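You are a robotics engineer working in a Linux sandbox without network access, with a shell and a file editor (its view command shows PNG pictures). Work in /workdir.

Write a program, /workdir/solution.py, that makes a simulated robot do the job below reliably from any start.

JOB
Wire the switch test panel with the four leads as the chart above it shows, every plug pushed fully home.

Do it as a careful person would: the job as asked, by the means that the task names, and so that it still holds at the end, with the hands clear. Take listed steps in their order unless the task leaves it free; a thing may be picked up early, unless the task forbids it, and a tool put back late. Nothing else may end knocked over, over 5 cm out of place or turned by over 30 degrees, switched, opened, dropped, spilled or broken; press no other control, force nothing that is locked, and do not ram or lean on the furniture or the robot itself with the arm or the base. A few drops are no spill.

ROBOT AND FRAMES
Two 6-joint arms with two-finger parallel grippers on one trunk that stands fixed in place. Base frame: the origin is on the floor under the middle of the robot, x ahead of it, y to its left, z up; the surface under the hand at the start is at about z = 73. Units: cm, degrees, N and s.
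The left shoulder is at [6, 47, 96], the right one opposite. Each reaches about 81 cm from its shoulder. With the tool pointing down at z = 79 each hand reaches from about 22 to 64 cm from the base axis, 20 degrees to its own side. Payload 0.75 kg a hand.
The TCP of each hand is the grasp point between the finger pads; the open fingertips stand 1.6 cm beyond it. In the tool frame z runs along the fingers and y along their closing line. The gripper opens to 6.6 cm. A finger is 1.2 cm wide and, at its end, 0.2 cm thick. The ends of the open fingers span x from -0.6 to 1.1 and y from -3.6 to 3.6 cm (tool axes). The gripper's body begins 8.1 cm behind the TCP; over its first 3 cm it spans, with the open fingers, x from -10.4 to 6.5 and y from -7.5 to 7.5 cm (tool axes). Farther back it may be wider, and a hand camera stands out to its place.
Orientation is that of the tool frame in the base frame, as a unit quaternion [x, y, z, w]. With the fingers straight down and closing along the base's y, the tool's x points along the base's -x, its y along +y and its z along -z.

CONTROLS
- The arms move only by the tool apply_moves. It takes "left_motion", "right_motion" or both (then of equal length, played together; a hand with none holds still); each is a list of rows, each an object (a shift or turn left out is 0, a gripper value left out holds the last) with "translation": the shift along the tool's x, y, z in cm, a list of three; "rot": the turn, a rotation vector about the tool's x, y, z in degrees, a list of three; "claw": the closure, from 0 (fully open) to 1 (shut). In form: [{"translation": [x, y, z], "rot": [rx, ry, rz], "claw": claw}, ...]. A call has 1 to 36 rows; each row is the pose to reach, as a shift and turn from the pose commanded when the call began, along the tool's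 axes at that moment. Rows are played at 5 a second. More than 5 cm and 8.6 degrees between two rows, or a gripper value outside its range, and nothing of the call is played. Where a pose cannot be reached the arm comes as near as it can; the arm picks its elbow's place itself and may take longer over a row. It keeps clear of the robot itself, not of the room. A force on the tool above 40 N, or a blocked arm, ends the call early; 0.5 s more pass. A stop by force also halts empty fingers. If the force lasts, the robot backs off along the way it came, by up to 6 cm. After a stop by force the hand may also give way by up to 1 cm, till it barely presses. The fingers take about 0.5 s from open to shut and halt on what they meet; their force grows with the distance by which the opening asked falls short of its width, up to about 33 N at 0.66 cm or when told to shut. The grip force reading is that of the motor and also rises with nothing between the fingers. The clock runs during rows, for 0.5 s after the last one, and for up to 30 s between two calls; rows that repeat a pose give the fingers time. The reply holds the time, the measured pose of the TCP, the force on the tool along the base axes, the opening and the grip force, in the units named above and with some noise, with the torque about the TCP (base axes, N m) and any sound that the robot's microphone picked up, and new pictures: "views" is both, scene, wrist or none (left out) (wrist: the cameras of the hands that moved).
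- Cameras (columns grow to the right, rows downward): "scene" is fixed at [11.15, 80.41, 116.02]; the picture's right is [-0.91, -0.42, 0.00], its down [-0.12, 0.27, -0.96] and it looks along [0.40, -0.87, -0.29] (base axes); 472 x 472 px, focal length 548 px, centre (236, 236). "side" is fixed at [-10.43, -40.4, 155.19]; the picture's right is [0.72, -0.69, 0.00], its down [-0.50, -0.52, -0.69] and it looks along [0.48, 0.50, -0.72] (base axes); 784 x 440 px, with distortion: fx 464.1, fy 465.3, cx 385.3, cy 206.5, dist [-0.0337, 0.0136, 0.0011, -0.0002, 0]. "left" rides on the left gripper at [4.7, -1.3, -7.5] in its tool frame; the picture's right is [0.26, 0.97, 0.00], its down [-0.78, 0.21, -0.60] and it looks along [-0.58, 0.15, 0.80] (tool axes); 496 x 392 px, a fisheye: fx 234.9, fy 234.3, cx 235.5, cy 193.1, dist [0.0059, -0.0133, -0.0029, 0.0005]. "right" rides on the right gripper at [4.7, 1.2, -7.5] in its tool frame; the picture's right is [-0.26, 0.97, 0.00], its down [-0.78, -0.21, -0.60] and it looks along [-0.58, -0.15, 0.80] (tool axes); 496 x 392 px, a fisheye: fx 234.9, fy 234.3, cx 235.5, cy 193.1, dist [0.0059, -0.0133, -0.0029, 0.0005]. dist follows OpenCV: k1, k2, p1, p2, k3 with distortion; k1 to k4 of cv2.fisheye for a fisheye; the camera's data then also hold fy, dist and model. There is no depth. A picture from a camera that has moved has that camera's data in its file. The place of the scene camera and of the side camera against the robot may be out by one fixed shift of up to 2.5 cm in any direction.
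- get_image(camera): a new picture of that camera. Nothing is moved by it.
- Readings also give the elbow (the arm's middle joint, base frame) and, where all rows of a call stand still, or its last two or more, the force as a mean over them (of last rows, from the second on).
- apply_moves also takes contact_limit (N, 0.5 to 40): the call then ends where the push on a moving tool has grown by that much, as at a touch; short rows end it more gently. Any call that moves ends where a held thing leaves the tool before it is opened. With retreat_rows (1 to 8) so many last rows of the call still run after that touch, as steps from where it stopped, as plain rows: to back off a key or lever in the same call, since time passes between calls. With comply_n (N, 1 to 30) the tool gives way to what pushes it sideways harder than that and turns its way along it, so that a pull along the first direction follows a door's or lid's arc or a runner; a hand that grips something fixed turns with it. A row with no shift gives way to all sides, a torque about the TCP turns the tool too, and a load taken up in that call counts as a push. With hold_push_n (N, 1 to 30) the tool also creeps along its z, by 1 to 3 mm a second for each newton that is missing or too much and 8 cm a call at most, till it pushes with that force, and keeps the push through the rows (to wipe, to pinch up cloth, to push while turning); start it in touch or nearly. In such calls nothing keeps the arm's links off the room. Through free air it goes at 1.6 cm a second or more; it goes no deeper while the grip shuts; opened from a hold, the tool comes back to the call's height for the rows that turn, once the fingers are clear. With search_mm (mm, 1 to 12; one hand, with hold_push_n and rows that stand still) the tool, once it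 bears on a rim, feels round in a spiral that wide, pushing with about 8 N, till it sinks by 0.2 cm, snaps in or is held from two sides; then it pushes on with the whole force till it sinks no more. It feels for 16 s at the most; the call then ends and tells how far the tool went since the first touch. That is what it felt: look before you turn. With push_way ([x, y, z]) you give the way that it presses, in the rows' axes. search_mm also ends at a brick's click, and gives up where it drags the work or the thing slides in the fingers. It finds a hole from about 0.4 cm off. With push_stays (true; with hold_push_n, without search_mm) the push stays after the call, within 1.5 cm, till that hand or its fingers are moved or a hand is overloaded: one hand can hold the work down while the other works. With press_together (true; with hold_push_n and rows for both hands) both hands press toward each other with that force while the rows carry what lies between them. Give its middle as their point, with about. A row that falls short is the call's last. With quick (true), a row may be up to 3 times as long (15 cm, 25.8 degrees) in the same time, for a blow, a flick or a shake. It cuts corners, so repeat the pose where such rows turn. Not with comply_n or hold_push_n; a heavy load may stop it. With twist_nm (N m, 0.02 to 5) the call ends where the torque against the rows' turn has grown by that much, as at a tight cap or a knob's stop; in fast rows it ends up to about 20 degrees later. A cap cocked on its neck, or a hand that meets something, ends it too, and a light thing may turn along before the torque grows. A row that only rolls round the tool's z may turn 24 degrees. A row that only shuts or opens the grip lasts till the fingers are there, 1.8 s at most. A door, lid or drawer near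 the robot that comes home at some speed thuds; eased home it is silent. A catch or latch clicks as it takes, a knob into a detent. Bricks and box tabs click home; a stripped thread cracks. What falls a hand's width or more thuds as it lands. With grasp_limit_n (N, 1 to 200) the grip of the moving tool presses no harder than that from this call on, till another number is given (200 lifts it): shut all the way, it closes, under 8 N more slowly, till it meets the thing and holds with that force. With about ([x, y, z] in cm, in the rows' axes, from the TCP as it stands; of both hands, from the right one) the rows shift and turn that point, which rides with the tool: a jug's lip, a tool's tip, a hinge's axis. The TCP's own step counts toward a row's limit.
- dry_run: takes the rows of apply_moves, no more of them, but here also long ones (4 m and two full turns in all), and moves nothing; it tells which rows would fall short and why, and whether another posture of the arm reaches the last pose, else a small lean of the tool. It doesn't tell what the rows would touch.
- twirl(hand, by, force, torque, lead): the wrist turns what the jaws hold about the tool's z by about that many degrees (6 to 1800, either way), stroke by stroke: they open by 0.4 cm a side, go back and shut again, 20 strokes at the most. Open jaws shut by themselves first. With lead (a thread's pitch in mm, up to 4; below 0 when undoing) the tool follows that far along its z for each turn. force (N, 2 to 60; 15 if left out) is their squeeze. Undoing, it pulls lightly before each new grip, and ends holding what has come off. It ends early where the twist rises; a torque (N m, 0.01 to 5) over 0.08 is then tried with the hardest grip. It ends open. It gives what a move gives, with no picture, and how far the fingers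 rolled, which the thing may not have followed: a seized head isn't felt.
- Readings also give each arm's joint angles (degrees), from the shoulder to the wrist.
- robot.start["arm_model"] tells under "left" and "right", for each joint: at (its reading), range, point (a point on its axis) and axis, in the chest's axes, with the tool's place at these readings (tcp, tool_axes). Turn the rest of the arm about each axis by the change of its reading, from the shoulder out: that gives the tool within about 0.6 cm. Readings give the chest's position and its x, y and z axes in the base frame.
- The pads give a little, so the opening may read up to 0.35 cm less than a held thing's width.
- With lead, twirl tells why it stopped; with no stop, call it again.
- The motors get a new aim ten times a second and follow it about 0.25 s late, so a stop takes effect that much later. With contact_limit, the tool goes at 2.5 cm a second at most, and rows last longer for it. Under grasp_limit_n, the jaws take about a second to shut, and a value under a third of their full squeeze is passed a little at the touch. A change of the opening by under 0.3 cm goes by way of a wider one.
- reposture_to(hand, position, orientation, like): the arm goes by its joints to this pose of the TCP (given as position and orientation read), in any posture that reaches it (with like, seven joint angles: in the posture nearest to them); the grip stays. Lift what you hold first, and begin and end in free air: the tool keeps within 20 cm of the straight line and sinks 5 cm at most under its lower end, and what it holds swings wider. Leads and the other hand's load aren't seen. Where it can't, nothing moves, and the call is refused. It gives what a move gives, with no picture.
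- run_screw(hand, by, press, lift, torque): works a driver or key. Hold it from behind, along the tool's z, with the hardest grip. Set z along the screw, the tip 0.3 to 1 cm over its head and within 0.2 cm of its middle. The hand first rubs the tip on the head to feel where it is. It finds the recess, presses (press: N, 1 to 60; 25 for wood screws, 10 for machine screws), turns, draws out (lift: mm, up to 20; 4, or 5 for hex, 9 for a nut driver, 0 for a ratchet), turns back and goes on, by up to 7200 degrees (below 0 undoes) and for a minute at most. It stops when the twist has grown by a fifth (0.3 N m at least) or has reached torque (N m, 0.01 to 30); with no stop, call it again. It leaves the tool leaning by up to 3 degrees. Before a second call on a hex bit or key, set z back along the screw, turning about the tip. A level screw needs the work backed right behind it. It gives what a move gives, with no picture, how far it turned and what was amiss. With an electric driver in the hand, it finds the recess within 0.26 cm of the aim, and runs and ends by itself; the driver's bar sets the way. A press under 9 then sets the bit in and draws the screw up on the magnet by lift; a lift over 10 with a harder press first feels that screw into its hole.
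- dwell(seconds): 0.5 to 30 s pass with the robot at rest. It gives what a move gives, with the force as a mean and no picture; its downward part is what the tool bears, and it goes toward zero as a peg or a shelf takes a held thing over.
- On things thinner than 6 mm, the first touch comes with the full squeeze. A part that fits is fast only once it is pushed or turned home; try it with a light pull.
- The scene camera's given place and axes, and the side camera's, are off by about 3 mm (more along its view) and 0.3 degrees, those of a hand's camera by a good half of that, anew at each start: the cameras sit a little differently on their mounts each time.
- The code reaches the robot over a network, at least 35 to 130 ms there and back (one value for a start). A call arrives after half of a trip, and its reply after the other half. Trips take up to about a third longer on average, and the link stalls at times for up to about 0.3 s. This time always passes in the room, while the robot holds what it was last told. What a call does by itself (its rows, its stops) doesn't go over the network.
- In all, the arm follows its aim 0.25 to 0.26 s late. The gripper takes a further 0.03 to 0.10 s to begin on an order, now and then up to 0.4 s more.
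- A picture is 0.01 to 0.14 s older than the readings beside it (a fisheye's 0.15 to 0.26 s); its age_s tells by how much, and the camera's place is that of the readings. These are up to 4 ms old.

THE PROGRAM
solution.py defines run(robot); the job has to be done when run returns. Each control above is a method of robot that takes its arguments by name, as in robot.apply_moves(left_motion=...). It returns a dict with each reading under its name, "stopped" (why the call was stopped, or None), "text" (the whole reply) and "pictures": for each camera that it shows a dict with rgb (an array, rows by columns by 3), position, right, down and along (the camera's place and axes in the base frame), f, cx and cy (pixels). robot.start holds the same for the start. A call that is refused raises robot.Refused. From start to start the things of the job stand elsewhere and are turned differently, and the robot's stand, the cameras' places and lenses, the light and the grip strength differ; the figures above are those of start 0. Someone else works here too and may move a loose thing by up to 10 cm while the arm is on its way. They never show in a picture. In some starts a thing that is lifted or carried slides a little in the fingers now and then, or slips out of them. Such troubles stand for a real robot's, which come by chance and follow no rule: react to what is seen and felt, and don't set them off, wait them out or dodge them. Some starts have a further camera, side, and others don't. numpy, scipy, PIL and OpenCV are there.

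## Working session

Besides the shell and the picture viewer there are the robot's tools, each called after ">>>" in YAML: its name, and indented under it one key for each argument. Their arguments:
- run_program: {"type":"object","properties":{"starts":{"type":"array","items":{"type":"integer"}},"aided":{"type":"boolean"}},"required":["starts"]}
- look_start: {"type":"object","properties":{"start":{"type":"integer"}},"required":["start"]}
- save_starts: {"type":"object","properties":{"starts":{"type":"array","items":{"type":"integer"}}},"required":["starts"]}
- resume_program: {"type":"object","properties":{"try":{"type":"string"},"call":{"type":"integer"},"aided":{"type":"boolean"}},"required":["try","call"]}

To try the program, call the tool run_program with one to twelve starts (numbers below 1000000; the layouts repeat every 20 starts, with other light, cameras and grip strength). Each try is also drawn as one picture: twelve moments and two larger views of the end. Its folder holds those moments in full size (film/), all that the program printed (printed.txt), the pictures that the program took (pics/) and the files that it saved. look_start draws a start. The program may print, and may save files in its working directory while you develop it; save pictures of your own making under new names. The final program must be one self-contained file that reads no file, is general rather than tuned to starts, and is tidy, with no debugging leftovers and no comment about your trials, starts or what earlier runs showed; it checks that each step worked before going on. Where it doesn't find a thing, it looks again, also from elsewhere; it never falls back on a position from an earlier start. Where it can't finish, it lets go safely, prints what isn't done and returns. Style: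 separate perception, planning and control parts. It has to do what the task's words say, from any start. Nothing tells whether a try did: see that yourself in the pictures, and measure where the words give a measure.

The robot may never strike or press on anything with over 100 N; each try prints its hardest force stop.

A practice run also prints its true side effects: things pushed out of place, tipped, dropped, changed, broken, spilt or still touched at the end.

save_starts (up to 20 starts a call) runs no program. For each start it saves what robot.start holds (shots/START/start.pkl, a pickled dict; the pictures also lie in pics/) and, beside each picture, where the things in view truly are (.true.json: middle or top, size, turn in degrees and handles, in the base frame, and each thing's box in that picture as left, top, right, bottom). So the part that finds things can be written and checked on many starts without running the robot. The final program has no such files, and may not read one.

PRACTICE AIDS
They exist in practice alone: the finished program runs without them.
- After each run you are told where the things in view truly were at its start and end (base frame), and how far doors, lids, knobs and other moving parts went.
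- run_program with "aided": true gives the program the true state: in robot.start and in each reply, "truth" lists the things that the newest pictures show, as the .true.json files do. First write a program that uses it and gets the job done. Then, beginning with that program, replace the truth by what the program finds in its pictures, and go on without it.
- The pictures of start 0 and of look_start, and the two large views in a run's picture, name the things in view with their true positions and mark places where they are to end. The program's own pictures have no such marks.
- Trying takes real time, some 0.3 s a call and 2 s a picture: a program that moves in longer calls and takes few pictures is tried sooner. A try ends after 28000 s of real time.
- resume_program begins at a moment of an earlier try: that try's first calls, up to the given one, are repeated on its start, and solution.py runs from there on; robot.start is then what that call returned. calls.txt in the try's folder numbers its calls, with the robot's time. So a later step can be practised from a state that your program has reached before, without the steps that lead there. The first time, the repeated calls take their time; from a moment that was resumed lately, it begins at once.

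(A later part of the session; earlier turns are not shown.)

```bash
cd /workdir && cat src/20_panel.py
```

```text
# ======================================================================================
# Perception: where a hand's camera is against the panel
# ======================================================================================

LENS_FIELD = 245.0


def fill_hull(mask, view, corners, pose, value):
    """Paint the outline of a convex solid; its edges are traced because the lens bends them."""
    share = np.linspace(0.0, 1.0, 7)[:, None]
    for a, b, c in ConvexHull(corners).simplices:
        rim = np.vstack([corners[i] + share * (corners[j] - corners[i]) for i, j in ((a, b), (b, c), (c, a))])
        cv2.fillPoly(mask, [np.round(view.pixels(rim, pose)).astype(np.int32)], value)


def mask_own_hand(view, mount, opening, margin=4, fingers=(1.0, -1.0)):
    """Mark as not clear what the hand's own fingers and body and the lens's rim hide."""
    rows, columns = np.indices(view.tone.shape)
    pixels = np.stack([columns, rows], axis=-1)
    clear = np.linalg.norm(pixels - np.array(view.tone.shape[::-1]) / 2.0, axis=-1) < LENS_FIELD
    clear = (clear & (view.rays(pixels) @ view.pose.R @ mount.R[2] > 0.03)).astype(np.uint8)
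    for piece, way in itertools.product(FINGER, fingers):
        fill_hull(clear, view, (piece + [0.0, opening / 2.0, 0.0]) * [1.0, way, 1.0], mount, 0)
    view.clear = cv2.erode(clear, cv2.getStructuringElement(cv2.MORPH_ELLIPSE, (2 * margin + 1,) * 2))
    view.clear = view.clear.astype(np.float32)


def mask_balls(view, balls):
    """Mark as not clear what balls (x, y, z, radius) hide."""
    for (column, row), ball in zip(view.pixels(balls[:, :3]), balls):
        radius = 1.2 * view.focal[0] * ball[3] / np.linalg.norm(ball[:3] - view.pose.p)
        cv2.circle(view.clear, (round(column), round(row)), round(radius), 0.0, -1)


def mask_plug(view, plug):
    """Mark as not clear what a plug hides, with a margin."""
    for solid in (PLUG_BODY, PLUG_PIN, PLUG_TAIL):
        middle = solid.mean(axis=0)
        fill_hull(view.clear, view, plug.out(solid + 0.25 * unit(solid - middle)), view.pose, 0.0)


def fit_mount(views, mount, opening):
    """Shift a hand camera's mount so that the open fingertips fall on their outlines in the pictures."""
    share = np.linspace(0.15, 0.85, 8)[:, None]
    edge = np.vstack([a + share * (b - a) for a, b in zip(FINGERTIP, FINGERTIP[1:])])
    points, normals = [], []
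    for way in (1.0, -1.0):
        points.append((edge + [0.0, opening / 2.0, 0.0]) * [1.0, way, 1.0])
        pixels = views[0].pixels(points[-1], mount).reshape(3, -1, 2)
        normal = np.repeat(unit(pixels[:, -1] - pixels[:, 0])[:, ::-1] * [1.0, -1.0], len(share), axis=0)
        outward = pixels.reshape(-1, 2) - pixels.mean(axis=(0, 1))
        normals.append(normal * np.sign((normal * outward).sum(axis=1))[:, None])
    points, normals = np.vstack(points), np.vstack(normals)

    def contrast(shifts):
        pixels = views[0].pixels(points - shifts[:, None], mount)
        steps = [sample(view.tone, pixels + normals) - sample(view.tone, pixels - normals) for view in views]
        return np.tanh(np.array(steps) / 0.6).mean(axis=(0, 2)) - 0.05 * (shifts ** 2).sum(axis=1)

    rough, _ = climb(contrast, np.zeros(3), [0.08] * 3, rounds=1, span=7)
    shift, strength = climb(contrast, rough, [0.05] * 3, rounds=3)
    return mount.shifted(shift), strength


def peak_offset(before, at, after):
    """Where the parabola through three equally spaced values has its top, from the middle one."""
    return np.clip(0.5 * (before - after) / np.minimum(before - 2.0 * at + after, -1e-9), -0.5, 0.5)


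def ink_of(view):
    return np.log(view.image.min(axis=2) + 12.0)


def masked_match(image, clear, pattern):
    """For each place of a pattern on an image: their correlation where the image is clear, and the contrast."""
    image = image - image.mean()

    def total(values, kernel):
        return cv2.matchTemplate(values * clear, kernel, cv2.TM_CCORR)

    count = total(1.0, pattern ** 0) + 1e-3
    image_mean, pattern_mean = total(image, pattern ** 0) / count, total(1.0, pattern) / count
    shared = total(image, pattern) / count - image_mean * pattern_mean
    image_spread = np.maximum(total(image ** 2, pattern ** 0) / count - image_mean ** 2, 1e-3)
    pattern_spread = np.maximum(total(1.0, pattern ** 2) / count - pattern_mean ** 2, 1e-2)
    return shared / np.sqrt(image_spread * pattern_spread), shared / pattern_spread


def match_dots(view, pose, reach, taken):
    """Sockets and chart dots within `reach` of where `pose` puts them: (indices, pixels, shares seen, number missed)."""
    cell, half = 0.08, 14
    span = half + int(reach / cell) + 1
    down, across = np.mgrid[-span:span + 1, -span:span + 1] * cell
    patch = np.stack([0.0 * down, -across, -down], axis=-1)
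    core = (slice(span - half, span + half + 1),) * 2
    disc = np.hypot(down[core], across[core]) < DOT_RADIUS
    rim = (np.abs(np.hypot(down[core], across[core]) - DOT_RADIUS) < 0.15).astype(np.float32)
    stem = (np.abs(across[core]) < 0.2) & (down[core] > 0.0)
    ink = ink_of(view)
    found, missed = [], 0
    for index, dot in enumerate(DOTS):
        places = view.pixels(dot + patch, pose)
        clear = sample(view.clear, places)
        share = cv2.matchTemplate(clear, rim / rim.sum(), cv2.TM_CCORR)
        if index in taken or share.max() < 0.4:
            continue
        blur = max(1.0, np.linalg.norm(dot - pose.p) / view.focal[0] / cell)
        pattern = cv2.GaussianBlur(1.0 - (disc | stem & (index >= len(SOCKETS))).astype(np.float32), (0, 0), blur)
        score, contrast = masked_match(sample(ink, places), clear, pattern)
        row, column = np.unravel_index(np.argmax(score * (share > 0.25) * (contrast > 0.3)), score.shape)
        inside = 0 < min(row, column) and max(row, column) < len(score) - 1
        if inside and share[row, column] > 0.4 and score[row, column] > 0.95 - 0.15 * share[row, column]:
            y = column + peak_offset(*score[row, column - 1:column + 2]) - (span - half)
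            z = row + peak_offset(*score[row - 1:row + 2, column]) - (span - half)
            found.append((index, *view.pixels(dot - [0.0, y * cell, z * cell], pose), share[row, column]))
        else:
            missed += share[span - half, span - half] > 0.97
    found = np.reshape(found, (-1, 4))
    return found[:, 0].astype(int), found[:, 1:3], found[:, 3], missed


def cross_sections(view, pose, points, along, reach):
    """Strips of pixels across lines through the points: (their middles, normals, offsets, pixels, where clear)."""
    middle = view.pixels(points, pose)
    along = view.pixels(points + 0.45 * along, pose) - middle
    normal = unit(along + 1e-9)[:, ::-1] * [1.0, -1.0]
    steps = np.arange(-reach - 2.5, reach + 2.6, 0.5)
    strip = (middle[:, None, None] + steps[:, None, None] * normal[:, None, None]
             + np.linspace(-1.0, 1.0, 7)[:, None] * along[:, None, None])
    clear = sample(view.clear, strip).min(axis=2) > 0.99
    return middle, normal, steps[5:-5], strip, clear[:, :-10] & clear[:, 10:]


def peaks(strength, valid, steps, least):
    """The best valid peak of each row of `strength`, near ones preferred: (rows that have one, its offsets)."""
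    best = 1 + np.argmax((strength * valid / (1.0 + 0.3 * (steps / steps[-1]) ** 2))[:, 1:-1], axis=1)
    rows = np.arange(len(best))
    before, at, after = (strength[rows, best + k] for k in (-1, 0, 1))
    good = valid[rows, best] & (at > least) & (at >= before) & (at >= after)
    return rows[good], (steps[best] + 0.5 * peak_offset(before, at, after))[good]


def match_lines(view, pose, reach):
    """Thin dark lines within `reach` pixels of the printed outlines: (points, pixels, normals, number sought)."""
    middle, normal, steps, strip, clear = cross_sections(view, pose, FRAME_POINTS, FRAME_ALONG, reach)
    tone, warmth = sample(view.tone, strip).mean(axis=2), sample(view.warmth, strip).mean(axis=2)
    depth = (tone[:, :-10] + tone[:, 10:]) / 2.0 - tone[:, 5:-5]
    on_face = clear & (np.abs(warmth[:, :-10] - warmth[:, 10:]) < 0.14)
    rows, offsets = peaks(depth, on_face & (np.abs(tone[:, :-10] - tone[:, 10:]) < 0.1 + depth) & (depth < 0.7), steps, 0.035)
    return FRAME_POINTS[rows], middle[rows] + offsets[:, None] * normal[rows], normal[rows], int(on_face[:, len(steps) // 2].sum())


def match_foot(view, pose, reach):
    """Where the face meets the mat, within `reach` pixels of where it should: (points, pixels, normals)."""
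    middle, normal, steps, strip, clear = cross_sections(view, pose, FACE_FOOT, np.array([0.0, 1.0, 0.0]), reach)
    upward = np.sign(((view.pixels(FACE_FOOT + UP, pose) - middle) * normal).sum(axis=1))[:, None]
    warmth = np.median(sample(view.warmth, strip), axis=2) * upward
    rise = warmth[:, 10:] - warmth[:, :-10]
    rows, offsets = peaks(warmth[:, 7:-3] - warmth[:, 3:-7], clear & (rise > 0.22) & (rise < 0.6), steps, 0.08)
    return FACE_FOOT[rows], middle[rows] + offsets[:, None] * normal[rows], normal[rows]


def spread(cm, degrees):
    return np.diag(np.repeat([cm, degrees], 3) ** 2.0)


@dataclass
class Fix:
    """A camera's pose in the panel frame, with how well the picture bears it out."""
    pose: Pose
    covariance: np.ndarray
    dots: int = 0
    lines: int = 0
    score: float = 0.0

    def good(self):
        return self.score > 4.0 and (self.dots >= 1 or self.lines >= 10)

    def doubt_at(self, point):
        """How far a point of the panel frame may be from where this pose puts it (one sigma)."""
        lever = np.radians(np.cross(np.eye(3), self.pose.into(point)))
        effect = np.vstack([np.eye(3), lever])
        return float(np.sqrt(np.trace(effect.T @ self.covariance @ effect)))


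def pixel_errors(view, guess, step, points, pixels):
    """How far points fall from their pixels for the pose guess.nudged(step), and the slopes of that."""
    errors = np.array([view.pixels(points, guess.nudged(step + 1e-3 * e)) - pixels
                       for e in np.vstack([np.zeros(6), np.eye(6)])])
    return errors[0], np.moveaxis(errors[1:] - errors[0], 0, -1) / 1e-3


def agreed_step(view, guess, prior, reach, taken):
    """The correction of a rough camera pose that most of the dots found near their places agree on."""
    dots, pixels, _, _ = match_dots(view, guess, reach, taken)
    error, slope = pixel_errors(view, guess, np.zeros(6), DOTS[dots], pixels)
    best, least = np.zeros(6), 3.0 * len(dots)
    for count in (1, 2, 3):
        for some in itertools.combinations(range(len(dots)), count):
            rows = slope[list(some)].reshape(-1, 6)
            step = -np.linalg.solve(rows.T @ rows + prior, rows.T @ error[list(some)].ravel())
            cost = np.minimum(((error + slope @ step) ** 2).sum(axis=1) / 3.0, 3.0).sum() + 0.3 * step @ prior @ step
            if cost < least:
                best, least = step, cost
    return best


def fit_camera(view, guess, covariance, taken=()):
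    """Refine a guessed camera pose, known to within `covariance`, on the dots and the outlines."""
    prior = np.linalg.inv(covariance)
    doubt = Fix(guess, covariance).doubt_at([0.0, guess.p[1], SOCKET_Z])
    step = agreed_step(view, guess, prior, np.clip(1.5 * doubt, 0.8, 2.4), taken)
    for dot_reach, line_reach, foot_reach in ((1.3, 10, 24), (0.9, 7, 8), (0.6, 4, 4), (0.4, 2, 2)):
        pose = guess.nudged(step)
        dots, dot_pixels, shares, missed = match_dots(view, pose, dot_reach, taken)
        *lines, sought = match_lines(view, pose, line_reach)
        points, pixels, normals = (np.vstack(parts) for parts in zip(lines, match_foot(view, pose, foot_reach)))
        trust = np.where(np.arange(len(points)) < len(lines[0]), 1.0, 0.1 * foot_reach)
        points, pixels = np.vstack([DOTS[dots], points]), np.vstack([dot_pixels, pixels])
        tolerance, count = line_reach / 5.0, len(dots)
        for _ in range(5):
            error, slope = pixel_errors(view, guess, step, points, pixels)
            dot_error, line_error = np.linalg.norm(error[:count], axis=1), (error[count:] * normals).sum(axis=1)
            slope = np.vstack([slope[:count].reshape(-1, 6), np.einsum("nij,ni->nj", slope[count:], normals)])
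            weight = np.r_[np.repeat(4.0 * shares ** 2 / (1.0 + (dot_error / (2.0 * tolerance)) ** 2), 2),
                           trust / (1.0 + (line_error / tolerance) ** 2) ** 1.5] / (0.25 + tolerance) ** 2
            information = slope.T @ (weight[:, None] * slope) + prior
            pull = slope.T @ (weight * np.r_[error[:count].ravel(), line_error]) + prior @ step
            step = step - np.linalg.solve(information, pull)
    hit_dots, hit_lines = int((dot_error < 1.2).sum()), int((np.abs(line_error[:len(lines[0])]) < 0.7).sum())
    score = 3.0 * hit_dots - 1.5 * (missed + count - hit_dots) + hit_lines - 0.4 * sought
    return Fix(guess.nudged(step), np.linalg.inv(information), hit_dots, hit_lines, score)


def dark_spots(view, most=40):
    """Pixels of small round spots that are darker than all round them."""
    ink = ink_of(view)
    best = np.zeros(ink.shape, np.float32)
    for radius in (4, 6, 9):
        smooth = cv2.GaussianBlur(ink, (0, 0), radius / 3.0)
        ring = np.zeros((2 * radius + 5,) * 2, np.uint8)
        cv2.circle(ring, (radius + 2,) * 2, radius + 2, 1)
        best = np.maximum(best, cv2.erode(smooth, ring) - smooth)
    best = cv2.GaussianBlur(best, (0, 0), 1.0) * view.clear
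    rows, columns = np.nonzero((best == ndimage.maximum_filter(best, 9)) & (best > 0.2))
    order = np.argsort(-best[rows, columns])[:most]
    return np.column_stack([columns, rows])[order].astype(float)


def search_panel(view):
    """Find the panel with no guess of its place: each pair of spots is tried as each pair of sockets."""
    spots = dark_spots(view)
    view.pose = view.reported
    ground = view.on_level(spots, BENCH_Z + SOCKET_Z) - view.pose.p
    falling = np.nonzero(view.rays(spots)[:, 2] < -0.1)[0]
    guesses = []
    for a, b in itertools.permutations(falling, 2):
        row = ground[a] - ground[b]
        yaw = yaw_of(row) - 90.0
        if abs(yaw) > 40.0:
            continue
        for i, j in itertools.combinations(range(len(SOCKETS)), 2):
            scale = (SOCKET_Y[i] - SOCKET_Y[j]) / np.linalg.norm(row)
            if 0.8 < scale < 1.25 and 1 < j - i < 5:
                axes = turn("z", yaw)
                pose = Pose(view.pose.p + scale * ground[a] - axes @ SOCKETS[i], axes).inverse() @ view.pose
                gap = np.linalg.norm(view.pixels(DOTS, pose)[:, None] - spots, axis=-1).min(axis=1)
                guesses.append((np.exp(-(gap / np.repeat([4.0, 12.0], len(SOCKETS))) ** 2).sum(), pose))
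    tried, best = [], None
    for _, pose in sorted(guesses, key=lambda guess: -guess[0]):
        if len(tried) < 6 and all(np.linalg.norm(pose.p - other.p) > 3.0 for other in tried):
            tried.append(pose)
            fix = fit_camera(view, pose, spread(2.0, 5.0))
            best = fix if best is None or fix.score > best.score else best
    return best if best is not None and best.dots >= 5 and best.score > 25.0 else None
```

```bash
cd /workdir && cat src/21_plugs.py
```

```text
# ======================================================================================
# Perception: the plugs
# ======================================================================================

MAT_POINTS = np.array([(x, y, 0.0) for x in np.arange(-24.0, -0.9, 1.0) for y in np.arange(-32.0, 32.1, 1.0)])


def ramp(values, low, high):
    return np.clip((values - low) / (high - low), 0.0, 1.0)


def mat_colour(view):
    """The mat's colour in this picture, which stands for the light and the camera's cast; None if unseen."""
    pixels = view.pixels(MAT_POINTS)
    seen = sample(view.clear, pixels) > 0.99
    return np.median(sample(view.image, pixels[seen]), axis=0) if seen.sum() > 20 else None


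def colour_maps(view, mat):
    """For each lead's colour, how much each pixel looks like it (0 to 1)."""
    light = cv2.GaussianBlur(view.image, (0, 0), 0.5) / mat.astype(np.float32) + 0.03
    total = light.sum(axis=2)
    red, green, blue = np.moveaxis(light / total[..., None], 2, 0)
    maps = {"red": ramp(red - green, 0.1, 0.42) * ramp(green - blue, 0.17, 0.1),
            "yellow": ramp(green - blue, 0.07, 0.2) * ramp(red - green, 0.34, 0.24),
            "blue": ramp(blue - red, 0.03, 0.17)}
    small = np.where(view.clear > 0.0, np.clip(total * 40.0, 0.0, 255.0), 110.0).astype(np.uint8)[::4, ::4]
    around = cv2.resize(cv2.medianBlur(small, 21), total.shape[::-1]) / 40.0 + 0.05
    warmth = cv2.GaussianBlur(red - blue, (0, 0), 0.7)
    grey = ramp(warmth, 0.0, 0.07) * ramp(warmth, 0.18, 0.12)
    darkness = ramp(total / np.minimum(around, 3.6), 0.62 + 0.36 * grey, 0.32 + 0.3 * grey)
    maps["black"] = darkness * ramp(cv2.dilate(sum(maps.values()), np.ones((3, 3), np.uint8)), 0.7, 0.2)
    return {colour: image.astype(np.float32) for colour, image in maps.items()}


def plug_outline(view, plug):
    """Points of the plug frame on the outline of body and neck, their pixels and outward normals."""
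    solids = (PLUG_BODY, PLUG_NECK, PLUG_TAIL, PLUG_PIN)
    corners = [view.pixels(plug.out(solid)) for solid in solids]
    hulls = [cv2.convexHull(c.astype(np.float32), returnPoints=False).ravel() for c in corners]
    rims = [c[hull] for c, hull in zip(corners, hulls)]
    edges = [np.roll(rim, -1, axis=0) - rim for rim in rims]
    outward = [unit(edge + 1e-9)[:, ::-1] * [1.0, -1.0] for edge in edges]
    points, normals = [], []
    for index, count in ((0, 48), (1, 14)):
        ends = np.r_[0.0, np.cumsum(np.linalg.norm(edges[index], axis=1))]
        places = np.interp((np.arange(count) + 0.5) / count * ends[-1], ends, np.arange(len(ends)))
        first, share = places.astype(int), (places % 1.0)[:, None]
        rim = solids[index][hulls[index]]
        found = rim[first] * (1.0 - share) + np.roll(rim, -1, axis=0)[first] * share
        pixels, free = view.pixels(plug.out(found)), np.ones(count, bool)
        for other in set(range(len(solids))) - {index}:
            free &= ((pixels[:, None] - rims[other]) * outward[other]).sum(axis=2).max(axis=1) > 0.5
        points.append(found[free])
        normals.append(outward[index][first[free]])
    points = np.vstack(points)
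    return points, view.pixels(plug.out(points)), np.vstack(normals)


def pixels_per_cm(view, point):
    return view.focal[0] / np.linalg.norm(point - view.pose.p)


def likeness(view, image, plug, shifts):
    """How well the plug's shape, moved by each of `shifts` (pixels), lies on a colour map."""
    points, pixels, normals = plug_outline(view, plug)
    margin = 0.8 + 0.15 * pixels_per_cm(view, plug.p)
    rim = pixels + shifts[:, None]
    inner, outer = rim - margin * normals, rim + margin * normals
    clear = sample(view.clear, inner) * sample(view.clear, outer)
    fall = clear * (sample(image, inner) - sample(image, outer))
    axis = np.diff(view.pixels(plug.out([(-PLUG_LENGTH, 0.0, 0.0), (0.0, 0.0, 0.0)])), axis=0)[0]
    left = normals @ [-axis[1], axis[0]] > 0.0
    flanks = [fall[:, half].sum(axis=1) / (0.7 * clear[:, half].sum(axis=1) + 0.3 * half.sum() + 1e-6)
              for half in (left, ~left)]

    def cover(xs, ys=(0.0,)):
        places = plug.out([[(x, y, 0.0) for y in ys] for x in xs])
        at = view.pixels(places) + shifts[:, None, None]
        seen = sample(view.clear, at) * (places[..., 0] < -0.5)
        return (seen * sample(image, at) + 0.4 * (1.0 - seen)).max(axis=2).mean(axis=1)

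    core = cover([-0.5, -1.1, -1.8, -2.5, -3.3, -3.8])
    cable = cover([-4.4, -4.9, -5.4, -5.9], [-0.4, -0.2, 0.0, 0.2, 0.4]) - cover([2.0, 2.4, 2.8], [-0.2, 0.0, 0.2])
    return 0.3 * np.minimum(*flanks) + 0.3 * np.mean(flanks, axis=0) + 0.25 * core + 0.15 * cable


def fit_score(view, image, plug):
    return float(likeness(view, image, plug, np.zeros((1, 2)))[0])


def shift_grid(reach, count):
    steps = np.linspace(-reach, reach, count)
    return np.array(list(itertools.product(steps, steps)))


def lying_plug(middle, yaw):
    return Pose(middle - about_z(yaw) @ PLUG_MIDDLE, about_z(yaw))


def flat(plug):
    return lying_plug(np.r_[plug.out(PLUG_MIDDLE)[:2], PLUG_HALF], yaw_of(plug.R[:, 0]))


def resting(plug):
    """A lying plug's pose rid of the fit's noise: flat on the mat unless it clearly is propped up."""
    lift = max(plug.out(PLUG_MIDDLE)[2] - PLUG_HALF - 0.1, 0.0)
    pitch = -np.degrees(np.arcsin(plug.R[2, 0])) * ramp(lift, 0.05, 0.3)
    return flat(plug).shifted(lift * UP) @ Pose(PLUG_MIDDLE, about_y(pitch)) @ Pose(-PLUG_MIDDLE)


@dataclass
class Sighting:
    """A plug's pose, its covariance in the plug's own axes, and how well the picture bears it out."""
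    pose: Pose
    covariance: np.ndarray
    score: float = 0.0

    @property
    def middle(self):
        return self.pose.out(PLUG_MIDDLE)

    @property
    def yaw(self):
        return yaw_of(self.pose.R[:, 0])


def fit_plug(view, image, guess, covariance, reaches=(0.45, 0.3, 0.2, 0.15)):
    """Refine a guessed plug pose, known to within `covariance`, on the edges of its colour map."""
    prior, step, scale = np.linalg.inv(covariance), np.zeros(6), pixels_per_cm(view, guess.p)
    for reach in reaches:
        points, pixels, normals = plug_outline(view, guess.nudged(step))
        half = int(2.0 * max(reach * scale, 1.5)) + 4
        offsets = np.arange(-half, half + 1) / 2.0
        strip = pixels[:, None] + offsets[:, None] * normals[:, None]
        profile, clear = sample(image, strip), sample(view.clear, strip) > 0.99
        fall = (profile[:, :-6] - profile[:, 6:]) * (clear[:, :-6] & clear[:, 6:])
        best = 1 + np.argmax(fall[:, 1:-1] / (1.0 + 0.5 * (offsets[4:-4] / offsets[-4]) ** 2), axis=1)
        rows = np.arange(len(best))
        window = np.clip(best[:, None] + np.arange(-1, 7), 0, 2 * half - 1)
        drop = np.maximum(-np.diff(profile, axis=1) * (clear[:, 1:] & clear[:, :-1]), 0.0)[rows[:, None], window] + 1e-6
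        edge = pixels + ((drop * (offsets[window] + 0.25)).sum(axis=1) / drop.sum(axis=1))[:, None] * normals
        strength = ramp(fall[rows, best], 0.15, 0.55)
        tolerance = 0.4 + 0.2 * reach * scale
        for _ in range(4):
            errors = np.array([((view.pixels(guess.nudged(step + 1e-3 * e).out(points)) - edge) * normals).sum(axis=1)
                               for e in np.vstack([np.zeros(6), np.eye(6)])])
            error, slope = errors[0], (errors[1:] - errors[0]).T / 1e-3
            agreement = strength / (1.0 + (error / tolerance) ** 2)
            weight = agreement / (1.5 * tolerance) ** 2
            information = slope.T @ (weight[:, None] * slope) + prior
            step = step - np.linalg.solve(information, slope.T @ (weight * error) + prior @ step)
    seen = clear[:, half - 3] & clear[:, half + 3]
    return Sighting(guess.nudged(step), np.linalg.inv(information), agreement[seen].sum() / max(seen.sum(), 8))


def lying_spread(slide, yaw):
    """How a plug on the mat may differ from a guess: along and across the mat, and a little off it."""
    return np.diag([slide, slide, 0.2, 3.0, 4.0, yaw]) ** 2


def drift(cm, degrees):
    """What to add to a lying plug's covariance from one picture to the next."""
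    return np.diag([cm, cm, 0.03, degrees, degrees, degrees]) ** 2


def plug_at(view, image, middle):
    """The lying plug that best explains a blob of colour."""
    centre, shifts = view.pixels(middle), shift_grid(1.0 * pixels_per_cm(view, middle), 9)
    trials = [(likeness(view, image, lying_plug(middle, yaw), shifts), yaw) for yaw in range(0, 360, 15)]
    scores, yaw = max(trials, key=lambda trial: trial[0].max())
    guess = lying_plug(view.on_level(centre + shifts[np.argmax(scores)], middle[2]), yaw)
    sighting = fit_plug(view, image, guess, lying_spread(0.6, 15.0))
    sighting.score = fit_score(view, image, sighting.pose)
    return sighting


PLAN_CELL = 0.2
PLAN = np.stack(np.meshgrid(np.arange(-42.0, -0.3, PLAN_CELL), np.arange(-34.6, 48.0, PLAN_CELL), [PLUG_HALF],
                            indexing="ij"), axis=-1)[:, :, 0]


def find_plugs(view, image, most=5):
    """All plugs of one colour map that lie on the bench in front of the panel, the likeliest first."""
    pixels = view.pixels(PLAN)
    near = np.linalg.norm(PLAN - view.pose.p, axis=-1) < min(48.0, 3.2 * view.pose.p[2])
    plan = sample(image * view.clear, pixels) * near
    blobs = cv2.GaussianBlur(plan, (0, 0), 0.45 / PLAN_CELL) - cv2.GaussianBlur(plan, (0, 0), 2.0 / PLAN_CELL)
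    blobs = cv2.GaussianBlur(blobs, (0, 0), 0.3 / PLAN_CELL)
    rows, columns = np.nonzero((blobs == ndimage.maximum_filter(blobs, int(2.2 / PLAN_CELL))) & (blobs > 0.27))
    order = np.argsort(-blobs[rows, columns])[:most]
    found = []
    for sighting in sorted((plug_at(view, image, middle) for middle in PLAN[rows, columns][order]), key=lambda s: -s.score):
        if sighting.score > 0.45 and all(np.linalg.norm(sighting.middle - other.middle) > 1.2 for other in found):
            found.append(sighting)
    return found
```

```bash
cd /workdir && cat src/22_survey.py src/23_calibration.py src/30_kinematics.py src/31_room.py
```

```text
# ======================================================================================
# Perception: what several pictures tell together
# ======================================================================================

PLUG_AXIS = np.array([(x, 0.0, 0.0) for x in np.arange(-PLUG_LENGTH - NECK_LENGTH, 0.1, 0.6)])
# The chart's inks as logarithms of their red, green and blue against its paper.
INKS = {"red": (-0.15, -1.25, -1.25), "yellow": (0.05, -0.1, -1.25), "blue": (-1.2, -0.75, -0.1), "black": (-1.4, -1.35, -1.3)}

SEATED_SPREAD = np.diag([0.4, 0.03, 0.03, 20.0, 2.0, 2.0]) ** 2
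HELD_SPREAD = np.diag([0.25, 0.06, 0.25, 2.0, 4.0, 1.2]) ** 2


def read_chart(views):
    """For each colour the two sockets under its dots on the chart; None unless the pictures settle it."""
    core = np.array([(0.0, y, z) for y, z in shift_grid(0.3, 3)])
    rim = np.array([(0.0, 1.5 * np.cos(a), 1.5 * np.sin(a)) for a in np.radians(np.arange(0, 360, 20))])
    inks = np.array([INKS[colour] for colour in COLOURS])
    misfit, looks = np.zeros((len(SOCKETS), len(COLOURS))), np.zeros(len(SOCKETS))
    for view, (index, dot) in itertools.product(views, enumerate(CHART_DOTS)):
        if sample(view.clear, view.pixels(dot + rim)).min() > 0.99:
            paper = np.percentile(sample(view.image, view.pixels(dot + rim)), 80, axis=0)
            ink = np.log((sample(view.image, view.pixels(dot + core)).mean(axis=0) + 3.0) / paper)
            misfit[index] += np.linalg.norm((ink - inks) - 0.6 * (ink - inks).mean(axis=1, keepdims=True), axis=1)
            looks[index] += 1
    colours = np.argmin(misfit, axis=1)
    wiring = {colour: np.nonzero(colours == k)[0].tolist() for k, colour in enumerate(COLOURS)}
    return wiring if looks.all() and all(len(pair) == 2 for pair in wiring.values()) else None


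def view_weight(view, plug):
    """How much a picture can tell of a plug there: more when near, from above and in the clear."""
    share = sample(view.clear, view.pixels(plug.out(PLUG_AXIS))).mean()
    steepness = unit(view.pose.p - plug.p)[2]
    return float(ramp(share, 0.5, 1.0) * steepness * pixels_per_cm(view, plug.p) ** 2)


def joint_sighting(views, colour, plug):
    """Fit a lying plug to all the pictures that show its place, and score it on them."""
    weights = np.array([view_weight(view, plug) for view in views])
    useful = [(weights[k], views[k]) for k in np.argsort(weights) if weights[k] > 0.15 * weights.max()]
    sighting = Sighting(plug, lying_spread(0.5, 10.0))
    for _, view in useful:
        sighting = fit_plug(view, view.maps[colour], sighting.pose, sighting.covariance + drift(0.1, 1.0))
    scores = [likeness(view, view.maps[colour], sighting.pose, shift_grid(0.2 * pixels_per_cm(view, plug.p), 3)).max()
              for _, view in useful]
    total = sum(weight for weight, _ in useful)
    sighting.score = float(np.dot(scores, [weight for weight, _ in useful]) / (total + 2.0))
    return sighting


def locate_plugs(views, colour, count, before):
    """Up to `count` lying plugs of a colour that the pictures agree on; `before` is where they were last seen."""
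    found = [joint_sighting(views, colour, flat(plug.pose)) for plug in before]
    if len(found) == count and all(plug.score > 0.75 and np.linalg.norm(plug.middle - old.middle) < 0.5
                                   for plug, old in zip(found, before)):
        return found
    seeds = []
    for view in views:
        if colour not in view.plugs:
            view.plugs[colour] = find_plugs(view, view.maps[colour])
        for seed in view.plugs[colour]:
            if all(np.linalg.norm(seed.middle - other.middle) > 0.5 or abs(wrap(seed.yaw - other.yaw)) > 15.0 for other in seeds):
                seeds.append(seed)
    trials = found + [joint_sighting(views, colour, lying_plug(seed.middle + shift * heading(seed.yaw), seed.yaw + flip))
                      for seed in seeds for flip, shift in ((0.0, 0.0), (180.0, -0.4))]
    found = []
    for trial in sorted(trials, key=lambda trial: -trial.score):
        if trial.score > 0.4 and not any(same_place(trial.pose, other.pose) for other in found):
            found.append(trial)
    return found[:count]


def same_place(a, b):
    """Whether two plugs would lie in each other."""
    gaps = np.linalg.norm(a.out(PLUG_AXIS[2:])[:, None] - b.out(PLUG_AXIS[2:]), axis=-1)
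    return gaps.min() < 0.75


def clutter(views, colours, points):
    """How far the pictures agree that a lead of one of the colours lies at each of the points (0 to 1)."""
    total, weights = np.zeros(points.shape[:-1]), np.full(points.shape[:-1], 1e-9)
    for view in views:
        pixels = view.pixels(points)
        weight = sample(view.clear, pixels) / np.linalg.norm(points - view.pose.p, axis=-1) ** 4
        total += weight * sample(np.max([view.maps[colour] for colour in colours], axis=0), pixels)
        weights += weight
    return total / weights


def strand(views, colours, points):
    """How surely a cable of one of the colours passes through each point: it must show there in every picture."""
    best = np.zeros(points.shape[:-1])
    for colour in colours:
        least, looks = np.ones(points.shape[:-1]), np.zeros(points.shape[:-1])
        for view in views:
            pixels = view.pixels(points)
            seen = (sample(view.clear, pixels) > 0.99) & (np.linalg.norm(points - view.pose.p, axis=-1) < 42.0)
            if colour == "black":
                # The shaded foot of the panel looks much like the black cable.
                seen &= np.abs(view.on_level(pixels, 0.0)[..., 0] - 1.0) > 1.8
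            widened = cv2.dilate(view.maps[colour], np.ones((3, 3), np.uint8))
            least = np.where(seen, np.minimum(least, sample(widened, pixels)), least)
            looks += seen
        best = np.maximum(best, least * (looks >= 2))
    return best


def seated_plug(views, colour, socket):
    """How well the pictures show a plug of that colour in a socket, and by how much it stands out of it."""
    guess = Pose(SOCKETS[socket])
    weights = np.array([view_weight(view, guess) for view in views])
    found = []
    for view, weight in zip(views, weights):
        if weight > 0.2 * weights.max():
            image = view.maps[colour]
            fits = [fit_plug(view, image, guess.shifted([-gap, 0.0, 0.0]), SEATED_SPREAD) for gap in (0.0, 0.7)]
            plug = max(fits, key=lambda fit: fit_score(view, image, fit.pose)).pose
            found.append((sample(image, view.pixels(plug.out(PLUG_AXIS[1:4]))).mean(), -plug.p[0], weight))
    if not found:
        return None
    scores, gaps, weights = np.transpose(found)
    return float(np.average(scores, weights=weights)), float(np.average(gaps, weights=weights))


def held_plug(view, mount, opening, colour, guess):
    """The plug between the fingers, which may have slid or swung there from the pose `guess`."""
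    view = copy.copy(view)
    # Only the finger on the camera's side hides the plug, but a black plug doesn't stand out from the other one.
    mask_own_hand(view, mount, opening, 2, (1.0, -1.0) if colour == "black" else (np.sign(mount.p[1]),))
    glare = cv2.dilate((view.rgb.min(axis=2) > 200).astype(np.uint8), np.ones((5, 5), np.uint8))
    view.clear[glare > 0] = 0.0
    near = fit_plug(view, view.maps[colour], guess, HELD_SPREAD)
    if near.score > 0.55:
        return near
    middle = Pose(PLUG_MIDDLE)
    slips = [guess @ middle.nudged([x, 0.0, z, 0.0, pitch, 0.0]) @ middle.inverse()
             for x in (-0.6, 0.0, 0.6) for z in (-0.45, 0.0, 0.45) for pitch in (-12.0, 0.0, 12.0)]
    far = max((fit_plug(view, view.maps[colour], pose, HELD_SPREAD) for pose in slips),
              key=lambda fit: fit.score - 0.04 * np.linalg.norm(guess.step_to(fit.pose) / np.sqrt(np.diag(HELD_SPREAD))))
    return far if far.score > near.score + 0.15 else near
class Calibration:
    """A Kalman filter for the panel's place and, for each arm, its joints' errors and its camera's seat."""

    def __init__(self, kinematics, mounts, panel):
        self.kinematics, self.mounts = kinematics, mounts
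        self.state = np.r_[panel.p, yaw_of(panel.R[:, 0]), np.zeros(24)]
        arm = [1.5, 1.0, 1.0, 3.0, 3.0, 3.0, 0.25, 0.25, 0.25, 0.4, 0.4, 0.4]
        self.covariance = np.diag(np.r_[4.0, 4.0, 3.0, 8.0, arm, arm] ** 2.0)
        self.last_q = {}

    @staticmethod
    def part(side):
        return 4 + 12 * SIDES.index(side) + np.arange(12)

    def model(self, side, state=None):
        """Kinematics whose tool is the side's camera, in the panel frame."""
        state = self.state if state is None else state
        own = state[self.part(side)]
        base = Pose(state[:3], about_z(state[3])).inverse()
        return self.kinematics[side].placed(base, own[:6], self.mounts[side].nudged(own[6:]))

    def expect(self, side, q):
        """The camera's pose at a posture, and its slopes by the state."""
        pose = self.model(side).tool(q)
        slope = np.zeros((6, len(self.state)))
        for index in np.r_[np.arange(4), self.part(side)]:
            state = self.state + 1e-3 * np.eye(len(self.state))[index]
            slope[:, index] = pose.step_to(self.model(side, state).tool(q)) / 1e-3
        return pose, slope

    def predict(self, side, q):
        """The camera's pose at a new posture and its covariance.  Play in the joints shifts as they turn."""
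        joints = self.part(side)[:6]
        travel = np.abs(q - self.last_q.get(side, q))
        self.covariance[joints, joints] += travel * [2e-4, 4e-4, 4e-4, 2e-3, 2e-3, 2e-3]
        self.last_q[side] = q
        pose, slope = self.expect(side, q)
        return pose, slope @ self.covariance @ slope.T

    def update(self, side, q, fix):
        prior = self.state
        for _ in range(3):
            pose, slope = self.expect(side, q)
            noise = fix.covariance + spread(0.06, 0.15)
            gain = self.covariance @ slope.T @ np.linalg.inv(slope @ self.covariance @ slope.T + noise)
            self.state = prior + gain @ (pose.step_to(fix.pose) + slope @ (self.state - prior))
        self.covariance = self.covariance - gain @ slope @ self.covariance


# ======================================================================================
# Planning: the arms' joints
# ======================================================================================

USED_JOINTS = [0, 1, 3, 4, 5, 6]
JOINT_MARGIN = 5.0


class Kinematics:
    """Swivel, shoulder, elbow and a three-axis wrist, sized from the robot's own arm model.

    As made it gives the poses that the robot reads; `placed` makes one for true poses in the panel frame.
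    """

    def __init__(self, model, chest):
        point, at = np.array(model["point"]), np.array(model["at"])
        self.shoulder = point[1] + chest
        self.way = np.sign(model["axis"][0][2])
        upper = point[3] - point[1]
        self.upper = np.linalg.norm(upper)
        self.crank = np.degrees(np.arccos(upper[2] / self.upper)) - at[1]
        self.fore = np.linalg.norm(point[5] - point[3])
        self.hand = np.linalg.norm(model["tcp"] - point[5])
        self.low, self.high = np.array(model["range"])[USED_JOINTS].T
        self.base, self.offsets, self.tip = Pose(), np.zeros(6), Pose()

    def placed(self, base, offsets, tip):
        other = copy.copy(self)
        other.base, other.offsets, other.tip = base, offsets, tip
        return other

    def links(self, q):
        """Elbow, wrist and the tool's pose."""
        q = q + self.offsets
        swivel = about_z(self.way * q[0])
        forearm = swivel @ about_y(q[1] + q[2])
        axes = forearm @ about_z(self.way * q[3]) @ about_y(q[4]) @ about_z(self.way * q[5])
        elbow = self.shoulder + self.upper * (swivel @ about_y(q[1] + self.crank))[:, 2]
        wrist = elbow + self.fore * forearm[:, 2]
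        return self.base.out(elbow), self.base.out(wrist), self.base @ Pose(wrist + self.hand * axes[:, 2], axes) @ self.tip

    def tool(self, q):
        return self.links(q)[2]

    def slopes(self, q, point):
        """How a point that rides with the tool moves, in cm per degree of each joint."""
        own = self.tool(q).into(point)
        return np.array([(self.tool(q + 1e-3 * e).out(own) - point) / 1e-3 for e in np.eye(6)]).T

    def reach(self, wrist):
        """The first three joints for a place of the wrist, or None."""
        v = self.base.into(wrist) - self.shoulder
        d = np.linalg.norm(v)
        if not 10.0 < d < self.upper + self.fore - 0.05:
            return None
        lean = np.degrees(np.arccos(v[2] / d))
        up = np.degrees(np.arccos((self.upper ** 2 + d ** 2 - self.fore ** 2) / (2.0 * self.upper * d)))
        down = np.degrees(np.arccos((self.fore ** 2 + d ** 2 - self.upper ** 2) / (2.0 * self.fore * d)))
        return np.array([self.way * yaw_of(v), lean - up - self.crank, up + down + self.crank]) - self.offsets[:3]

    def postures(self, tool):
        """Both wrist postures for a tool pose, whether within the joints' ranges or not."""
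        flange = tool @ self.tip.inverse()
        arm = self.reach(flange.p - self.hand * flange.R[:, 2])
        if arm is None:
            return []
        swivel, shoulder, elbow = arm + self.offsets[:3]
        m = (self.base.R @ about_z(self.way * swivel) @ about_y(shoulder + elbow)).T @ flange.R
        roll, spin = self.way * yaw_of(m[:, 2]), self.way * yaw_of([-m[2, 0], m[2, 1]])
        bend = np.degrees(np.arccos(np.clip(m[2, 2], -1.0, 1.0)))
        return [np.r_[arm, wrap(np.array(wrist) - self.offsets[3:])]
                for wrist in ([roll, bend, spin], [roll + 180.0, -bend, spin + 180.0])]

    def nearest(self, tool, q):
        """The posture for a tool pose that continues from q, or None."""
        options = [q + wrap(other - q) for other in self.postures(tool)]
        return min(options, key=lambda other: np.abs(other - q).sum(), default=None)

    def slack(self, q):
        """Degrees to the nearest end of a joint's range; a nearly straight elbow counts as an end."""
        return min((q - self.low).min(), (self.high - q).min(), q[2] - self.crank - 15.0)

    def line(self, q, goal):
        """Postures along the straight way of the tool from q to a pose; None if the joints can't follow it."""
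        start = self.tool(q)
        step = start.step_to(goal)
        count = int(max(np.linalg.norm(step[:3]) / 1.0, np.linalg.norm(step[3:]) / 2.5)) + 1
        path = [q]
        for share in np.arange(1, count + 1) / count:
            nxt = self.nearest(start.nudged(step * share), path[-1])
            if nxt is None or self.slack(nxt) < min(1.5, self.slack(q)) or np.abs(nxt - path[-1]).max() > 25.0:
                return None
            path.append(nxt)
        return path[1:]

    def swing(self, q, goal):
        """Postures from q to the posture `goal`: the wrist goes straight while its joints turn evenly."""
        a, b = self.links(q)[1], self.links(goal)[1]
        count = int(max(np.linalg.norm(b - a) / 1.0, np.abs(goal - q).max() / 3.0)) + 1
        arms = [self.reach(a + (b - a) * k / count) for k in range(1, count + 1)]
        if any(arm is None for arm in arms):
            return None
        return [np.r_[arm, (q + (goal - q) * k / count)[3:]] for k, arm in enumerate(arms, 1)]


# ======================================================================================
# Planning: keeping clear of things
# ======================================================================================

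# Boxes in the panel frame: the panel, two switches, the lamp, chart and wall, and the next workplace.
FIXTURES = np.array([[(0.0, -30.0, 0.0), (10.0, 30.0, 16.9)],
                     [(-2.2, 6.2, 9.0), (0.0, 13.8, 16.3)], [(-2.2, -13.8, 9.0), (0.0, -6.2, 16.3)],
                     [(-2.6, -27.2, 10.3), (0.0, -22.8, 14.8)], [(8.0, -99.0, 0.0), (99.0, 99.0, 99.0)],
                     [(-99.0, 47.0, 0.0), (99.0, 99.0, 5.0)], [(-8.0, 45.0, 0.0), (99.0, 99.0, 30.0)]])
# The robot's own deck, in the base frame.
DECK = np.array([[(-99.0, -99.0, 0.0), (17.5, 99.0, 83.5)]])
PLUG_BALLS = np.array([(1.0, 0.0, 0.0, 0.35), (-0.5, 0.0, 0.0, 0.75), (-1.25, 0.0, 0.0, 0.75), (-2.0, 0.0, 0.0, 0.75),
                       (-2.7, 0.0, 0.0, 0.75), (-3.7, 0.0, 0.0, 0.5)])
CABLE_ROOT = np.array([-PLUG_LENGTH - NECK_LENGTH, 0.0, 0.0])
CABLE_SPAN = 25.0


def hand_balls(opening):
    """Balls (x, y, z, radius) in the tool frame that cover the hand."""
    finger = np.array([(-0.1, 0.15, 1.4, 0.25), (0.65, 0.15, 1.4, 0.25), (0.25, 0.2, 0.5, 0.7), (0.25, 0.6, -1.0, 1.2),
                       (0.25, 1.2, -2.8, 1.6), (-0.6, 1.8, -4.7, 1.7), (1.1, 1.8, -4.7, 1.7)]) + [0.0, opening / 2.0, 0.0, 0.0]
    half = np.vstack([finger, [(0.0, 3.0, -8.7, 2.1), (0.0, 6.0, -8.7, 2.1), (5.0, 1.3, -8.2, 1.7),
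                               (-9.4, 1.3, -11.3, 1.8), (-7.2, 1.3, -12.4, 1.8)]])
    body = [(0.0, 0.0, -8.7, 2.1), (-0.8, 0.0, -12.0, 3.6), (-0.5, 0.0, -16.0, 4.0), (0.0, 0.0, -20.0, 4.0)]
    return np.vstack([half, half * [1.0, -1.0, 1.0, 1.0], body])


def placed_balls(pose, balls):
    return np.column_stack([pose.out(balls[:, :3]), balls[:, 3]])


def arm_balls(model, q, balls):
    """The balls that ride with the tool, and some along the forearm, at a posture."""
    elbow, wrist, tool = model.links(q)
    forearm = wrist + np.linspace(0.2, 1.0, 5)[:, None] * (elbow - wrist)
    return np.vstack([placed_balls(tool, balls), np.column_stack([forearm, np.full(len(forearm), 4.0)])])


def box_distance(points, boxes):
    beyond = np.maximum(boxes[:, 0] - points[..., None, :], points[..., None, :] - boxes[:, 1])
    return (np.linalg.norm(np.maximum(beyond, 0.0), axis=-1) + np.minimum(beyond.max(axis=-1), 0.0)).min(axis=-1)


class Router:
    """Finds ways for one arm that keep clear of the fixtures and of the balls `others`.

    With a plug in the hand (`hold`: its pose in the tool frame) they also keep it upright and, if its
    lead is tied to `anchor`, within the cable's span of that.
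    """

    def __init__(self, model, others, opening, hold=None, anchor=None):
        self.model, self.others, self.hold, self.anchor = model, others, hold, anchor
        self.balls = hand_balls(opening)
        if hold is not None:
            self.balls = np.vstack([self.balls, placed_balls(hold, PLUG_BALLS)])

    def clearance(self, path):
        """For each posture, the room to the nearest thing and to the bench."""
        balls = np.array([arm_balls(self.model, q, self.balls) for q in path])
        points = balls[..., :3]
        room = np.minimum(box_distance(points, FIXTURES), box_distance(self.model.base.into(points), DECK))
        apart = np.linalg.norm(points[..., None, :] - self.others[:, :3], axis=-1) - self.others[:, 3]
        room = np.minimum(room, apart.min(axis=-1, initial=np.inf))
        return (room - balls[..., 3]).min(axis=1), (points[..., 2] - balls[..., 3]).min(axis=1)

    def postures(self, tool, slack=JOINT_MARGIN):
        return [q for q in self.model.postures(tool) if self.model.slack(q) > slack]

    def can_stand(self, tool):
        """The postures for a tool pose that leave room all round."""
        return [q for q in self.postures(tool, JOINT_MARGIN + 3.0) if self.clearance([q])[0][0] > 0.7]

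    def close_way(self, q, tool, margin=0.25):
        """The straight way to a pose near the work, or None."""
        path = self.model.line(q, tool)
        if path is None:
            return None
        room = self.clearance([q] + path)[0]
        return path if room[1:].min() > min(margin, room[0] - 0.1) else None

    def _safe(self, path):
        room, height = self.clearance(path)
        if room.min() < min(2.0, room[0] - 0.2, room[-1] - 0.2) or height.min() < min(4.0, height[0] - 0.2, height[-1] - 0.2):
            return False
        if self.hold is None:
            return True
        plugs = [self.model.tool(q) @ self.hold for q in path]
        if min(plug.R[2, 2] for plug in plugs) < min(0.6, plugs[0].R[2, 2] - 0.1, plugs[-1].R[2, 2] - 0.1):
            return False
        spans = [0.0 if self.anchor is None else np.linalg.norm(plug.out(CABLE_ROOT) - self.anchor) for plug in plugs]
        return max(spans) < max(CABLE_SPAN, spans[0] + 0.5)

    def _leg(self, a, b):
        line = self.model.line(a, self.model.tool(b))
        smooth = line is not None and np.abs(line[-1] - b).max() < 1.0 and np.abs(np.diff([a] + line, axis=0)).max() < 9.0
        if smooth and self._safe([a] + line):
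            return line
        swing = self.model.swing(a, b)
        return swing if swing is not None and min(map(self.model.slack, swing)) > 0.5 and self._safe([a] + swing) else None

    def _clearings(self, q):
        """Postures above and behind q, where the hand has more room."""
        tool = self.model.tool(q)
        lines = (self.model.line(q, tool.shifted(shift)) for shift in ([0, 0, 4], [-4, 0, 3], [-8, 0, 8], [-14, 0, 14]))
        return [line[-1] for line in lines if line is not None]

    def _length(self, chain):
        return sum(np.linalg.norm((b - a) * [1.0, 1.0, 1.0, 0.3, 0.3, 0.3]) + 3.0 for a, b in zip(chain, chain[1:]))

    def far_way(self, q, goals):
        """The shortest safe way from q to one of the postures `goals`, or None."""
        if len(goals) == 1 and (direct := self._leg(q, goals[0])) is not None:
            return direct
        firsts = [[q]] + [[q, via] for via in self._clearings(q)]
        lasts = [last for goal in goals for last in [[goal]] + [[via, goal] for via in self._clearings(goal)]]
        legs = {}
        for chain in sorted((first + last for first in firsts for last in lasts), key=self._length):
            path = []
            for a, b in zip(chain, chain[1:]):
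                key = (id(a), id(b))
                if key not in legs:
                    legs[key] = self._leg(a, b)
                if legs[key] is None:
                    break
                path += legs[key]
            else:
                return path
        return None
```

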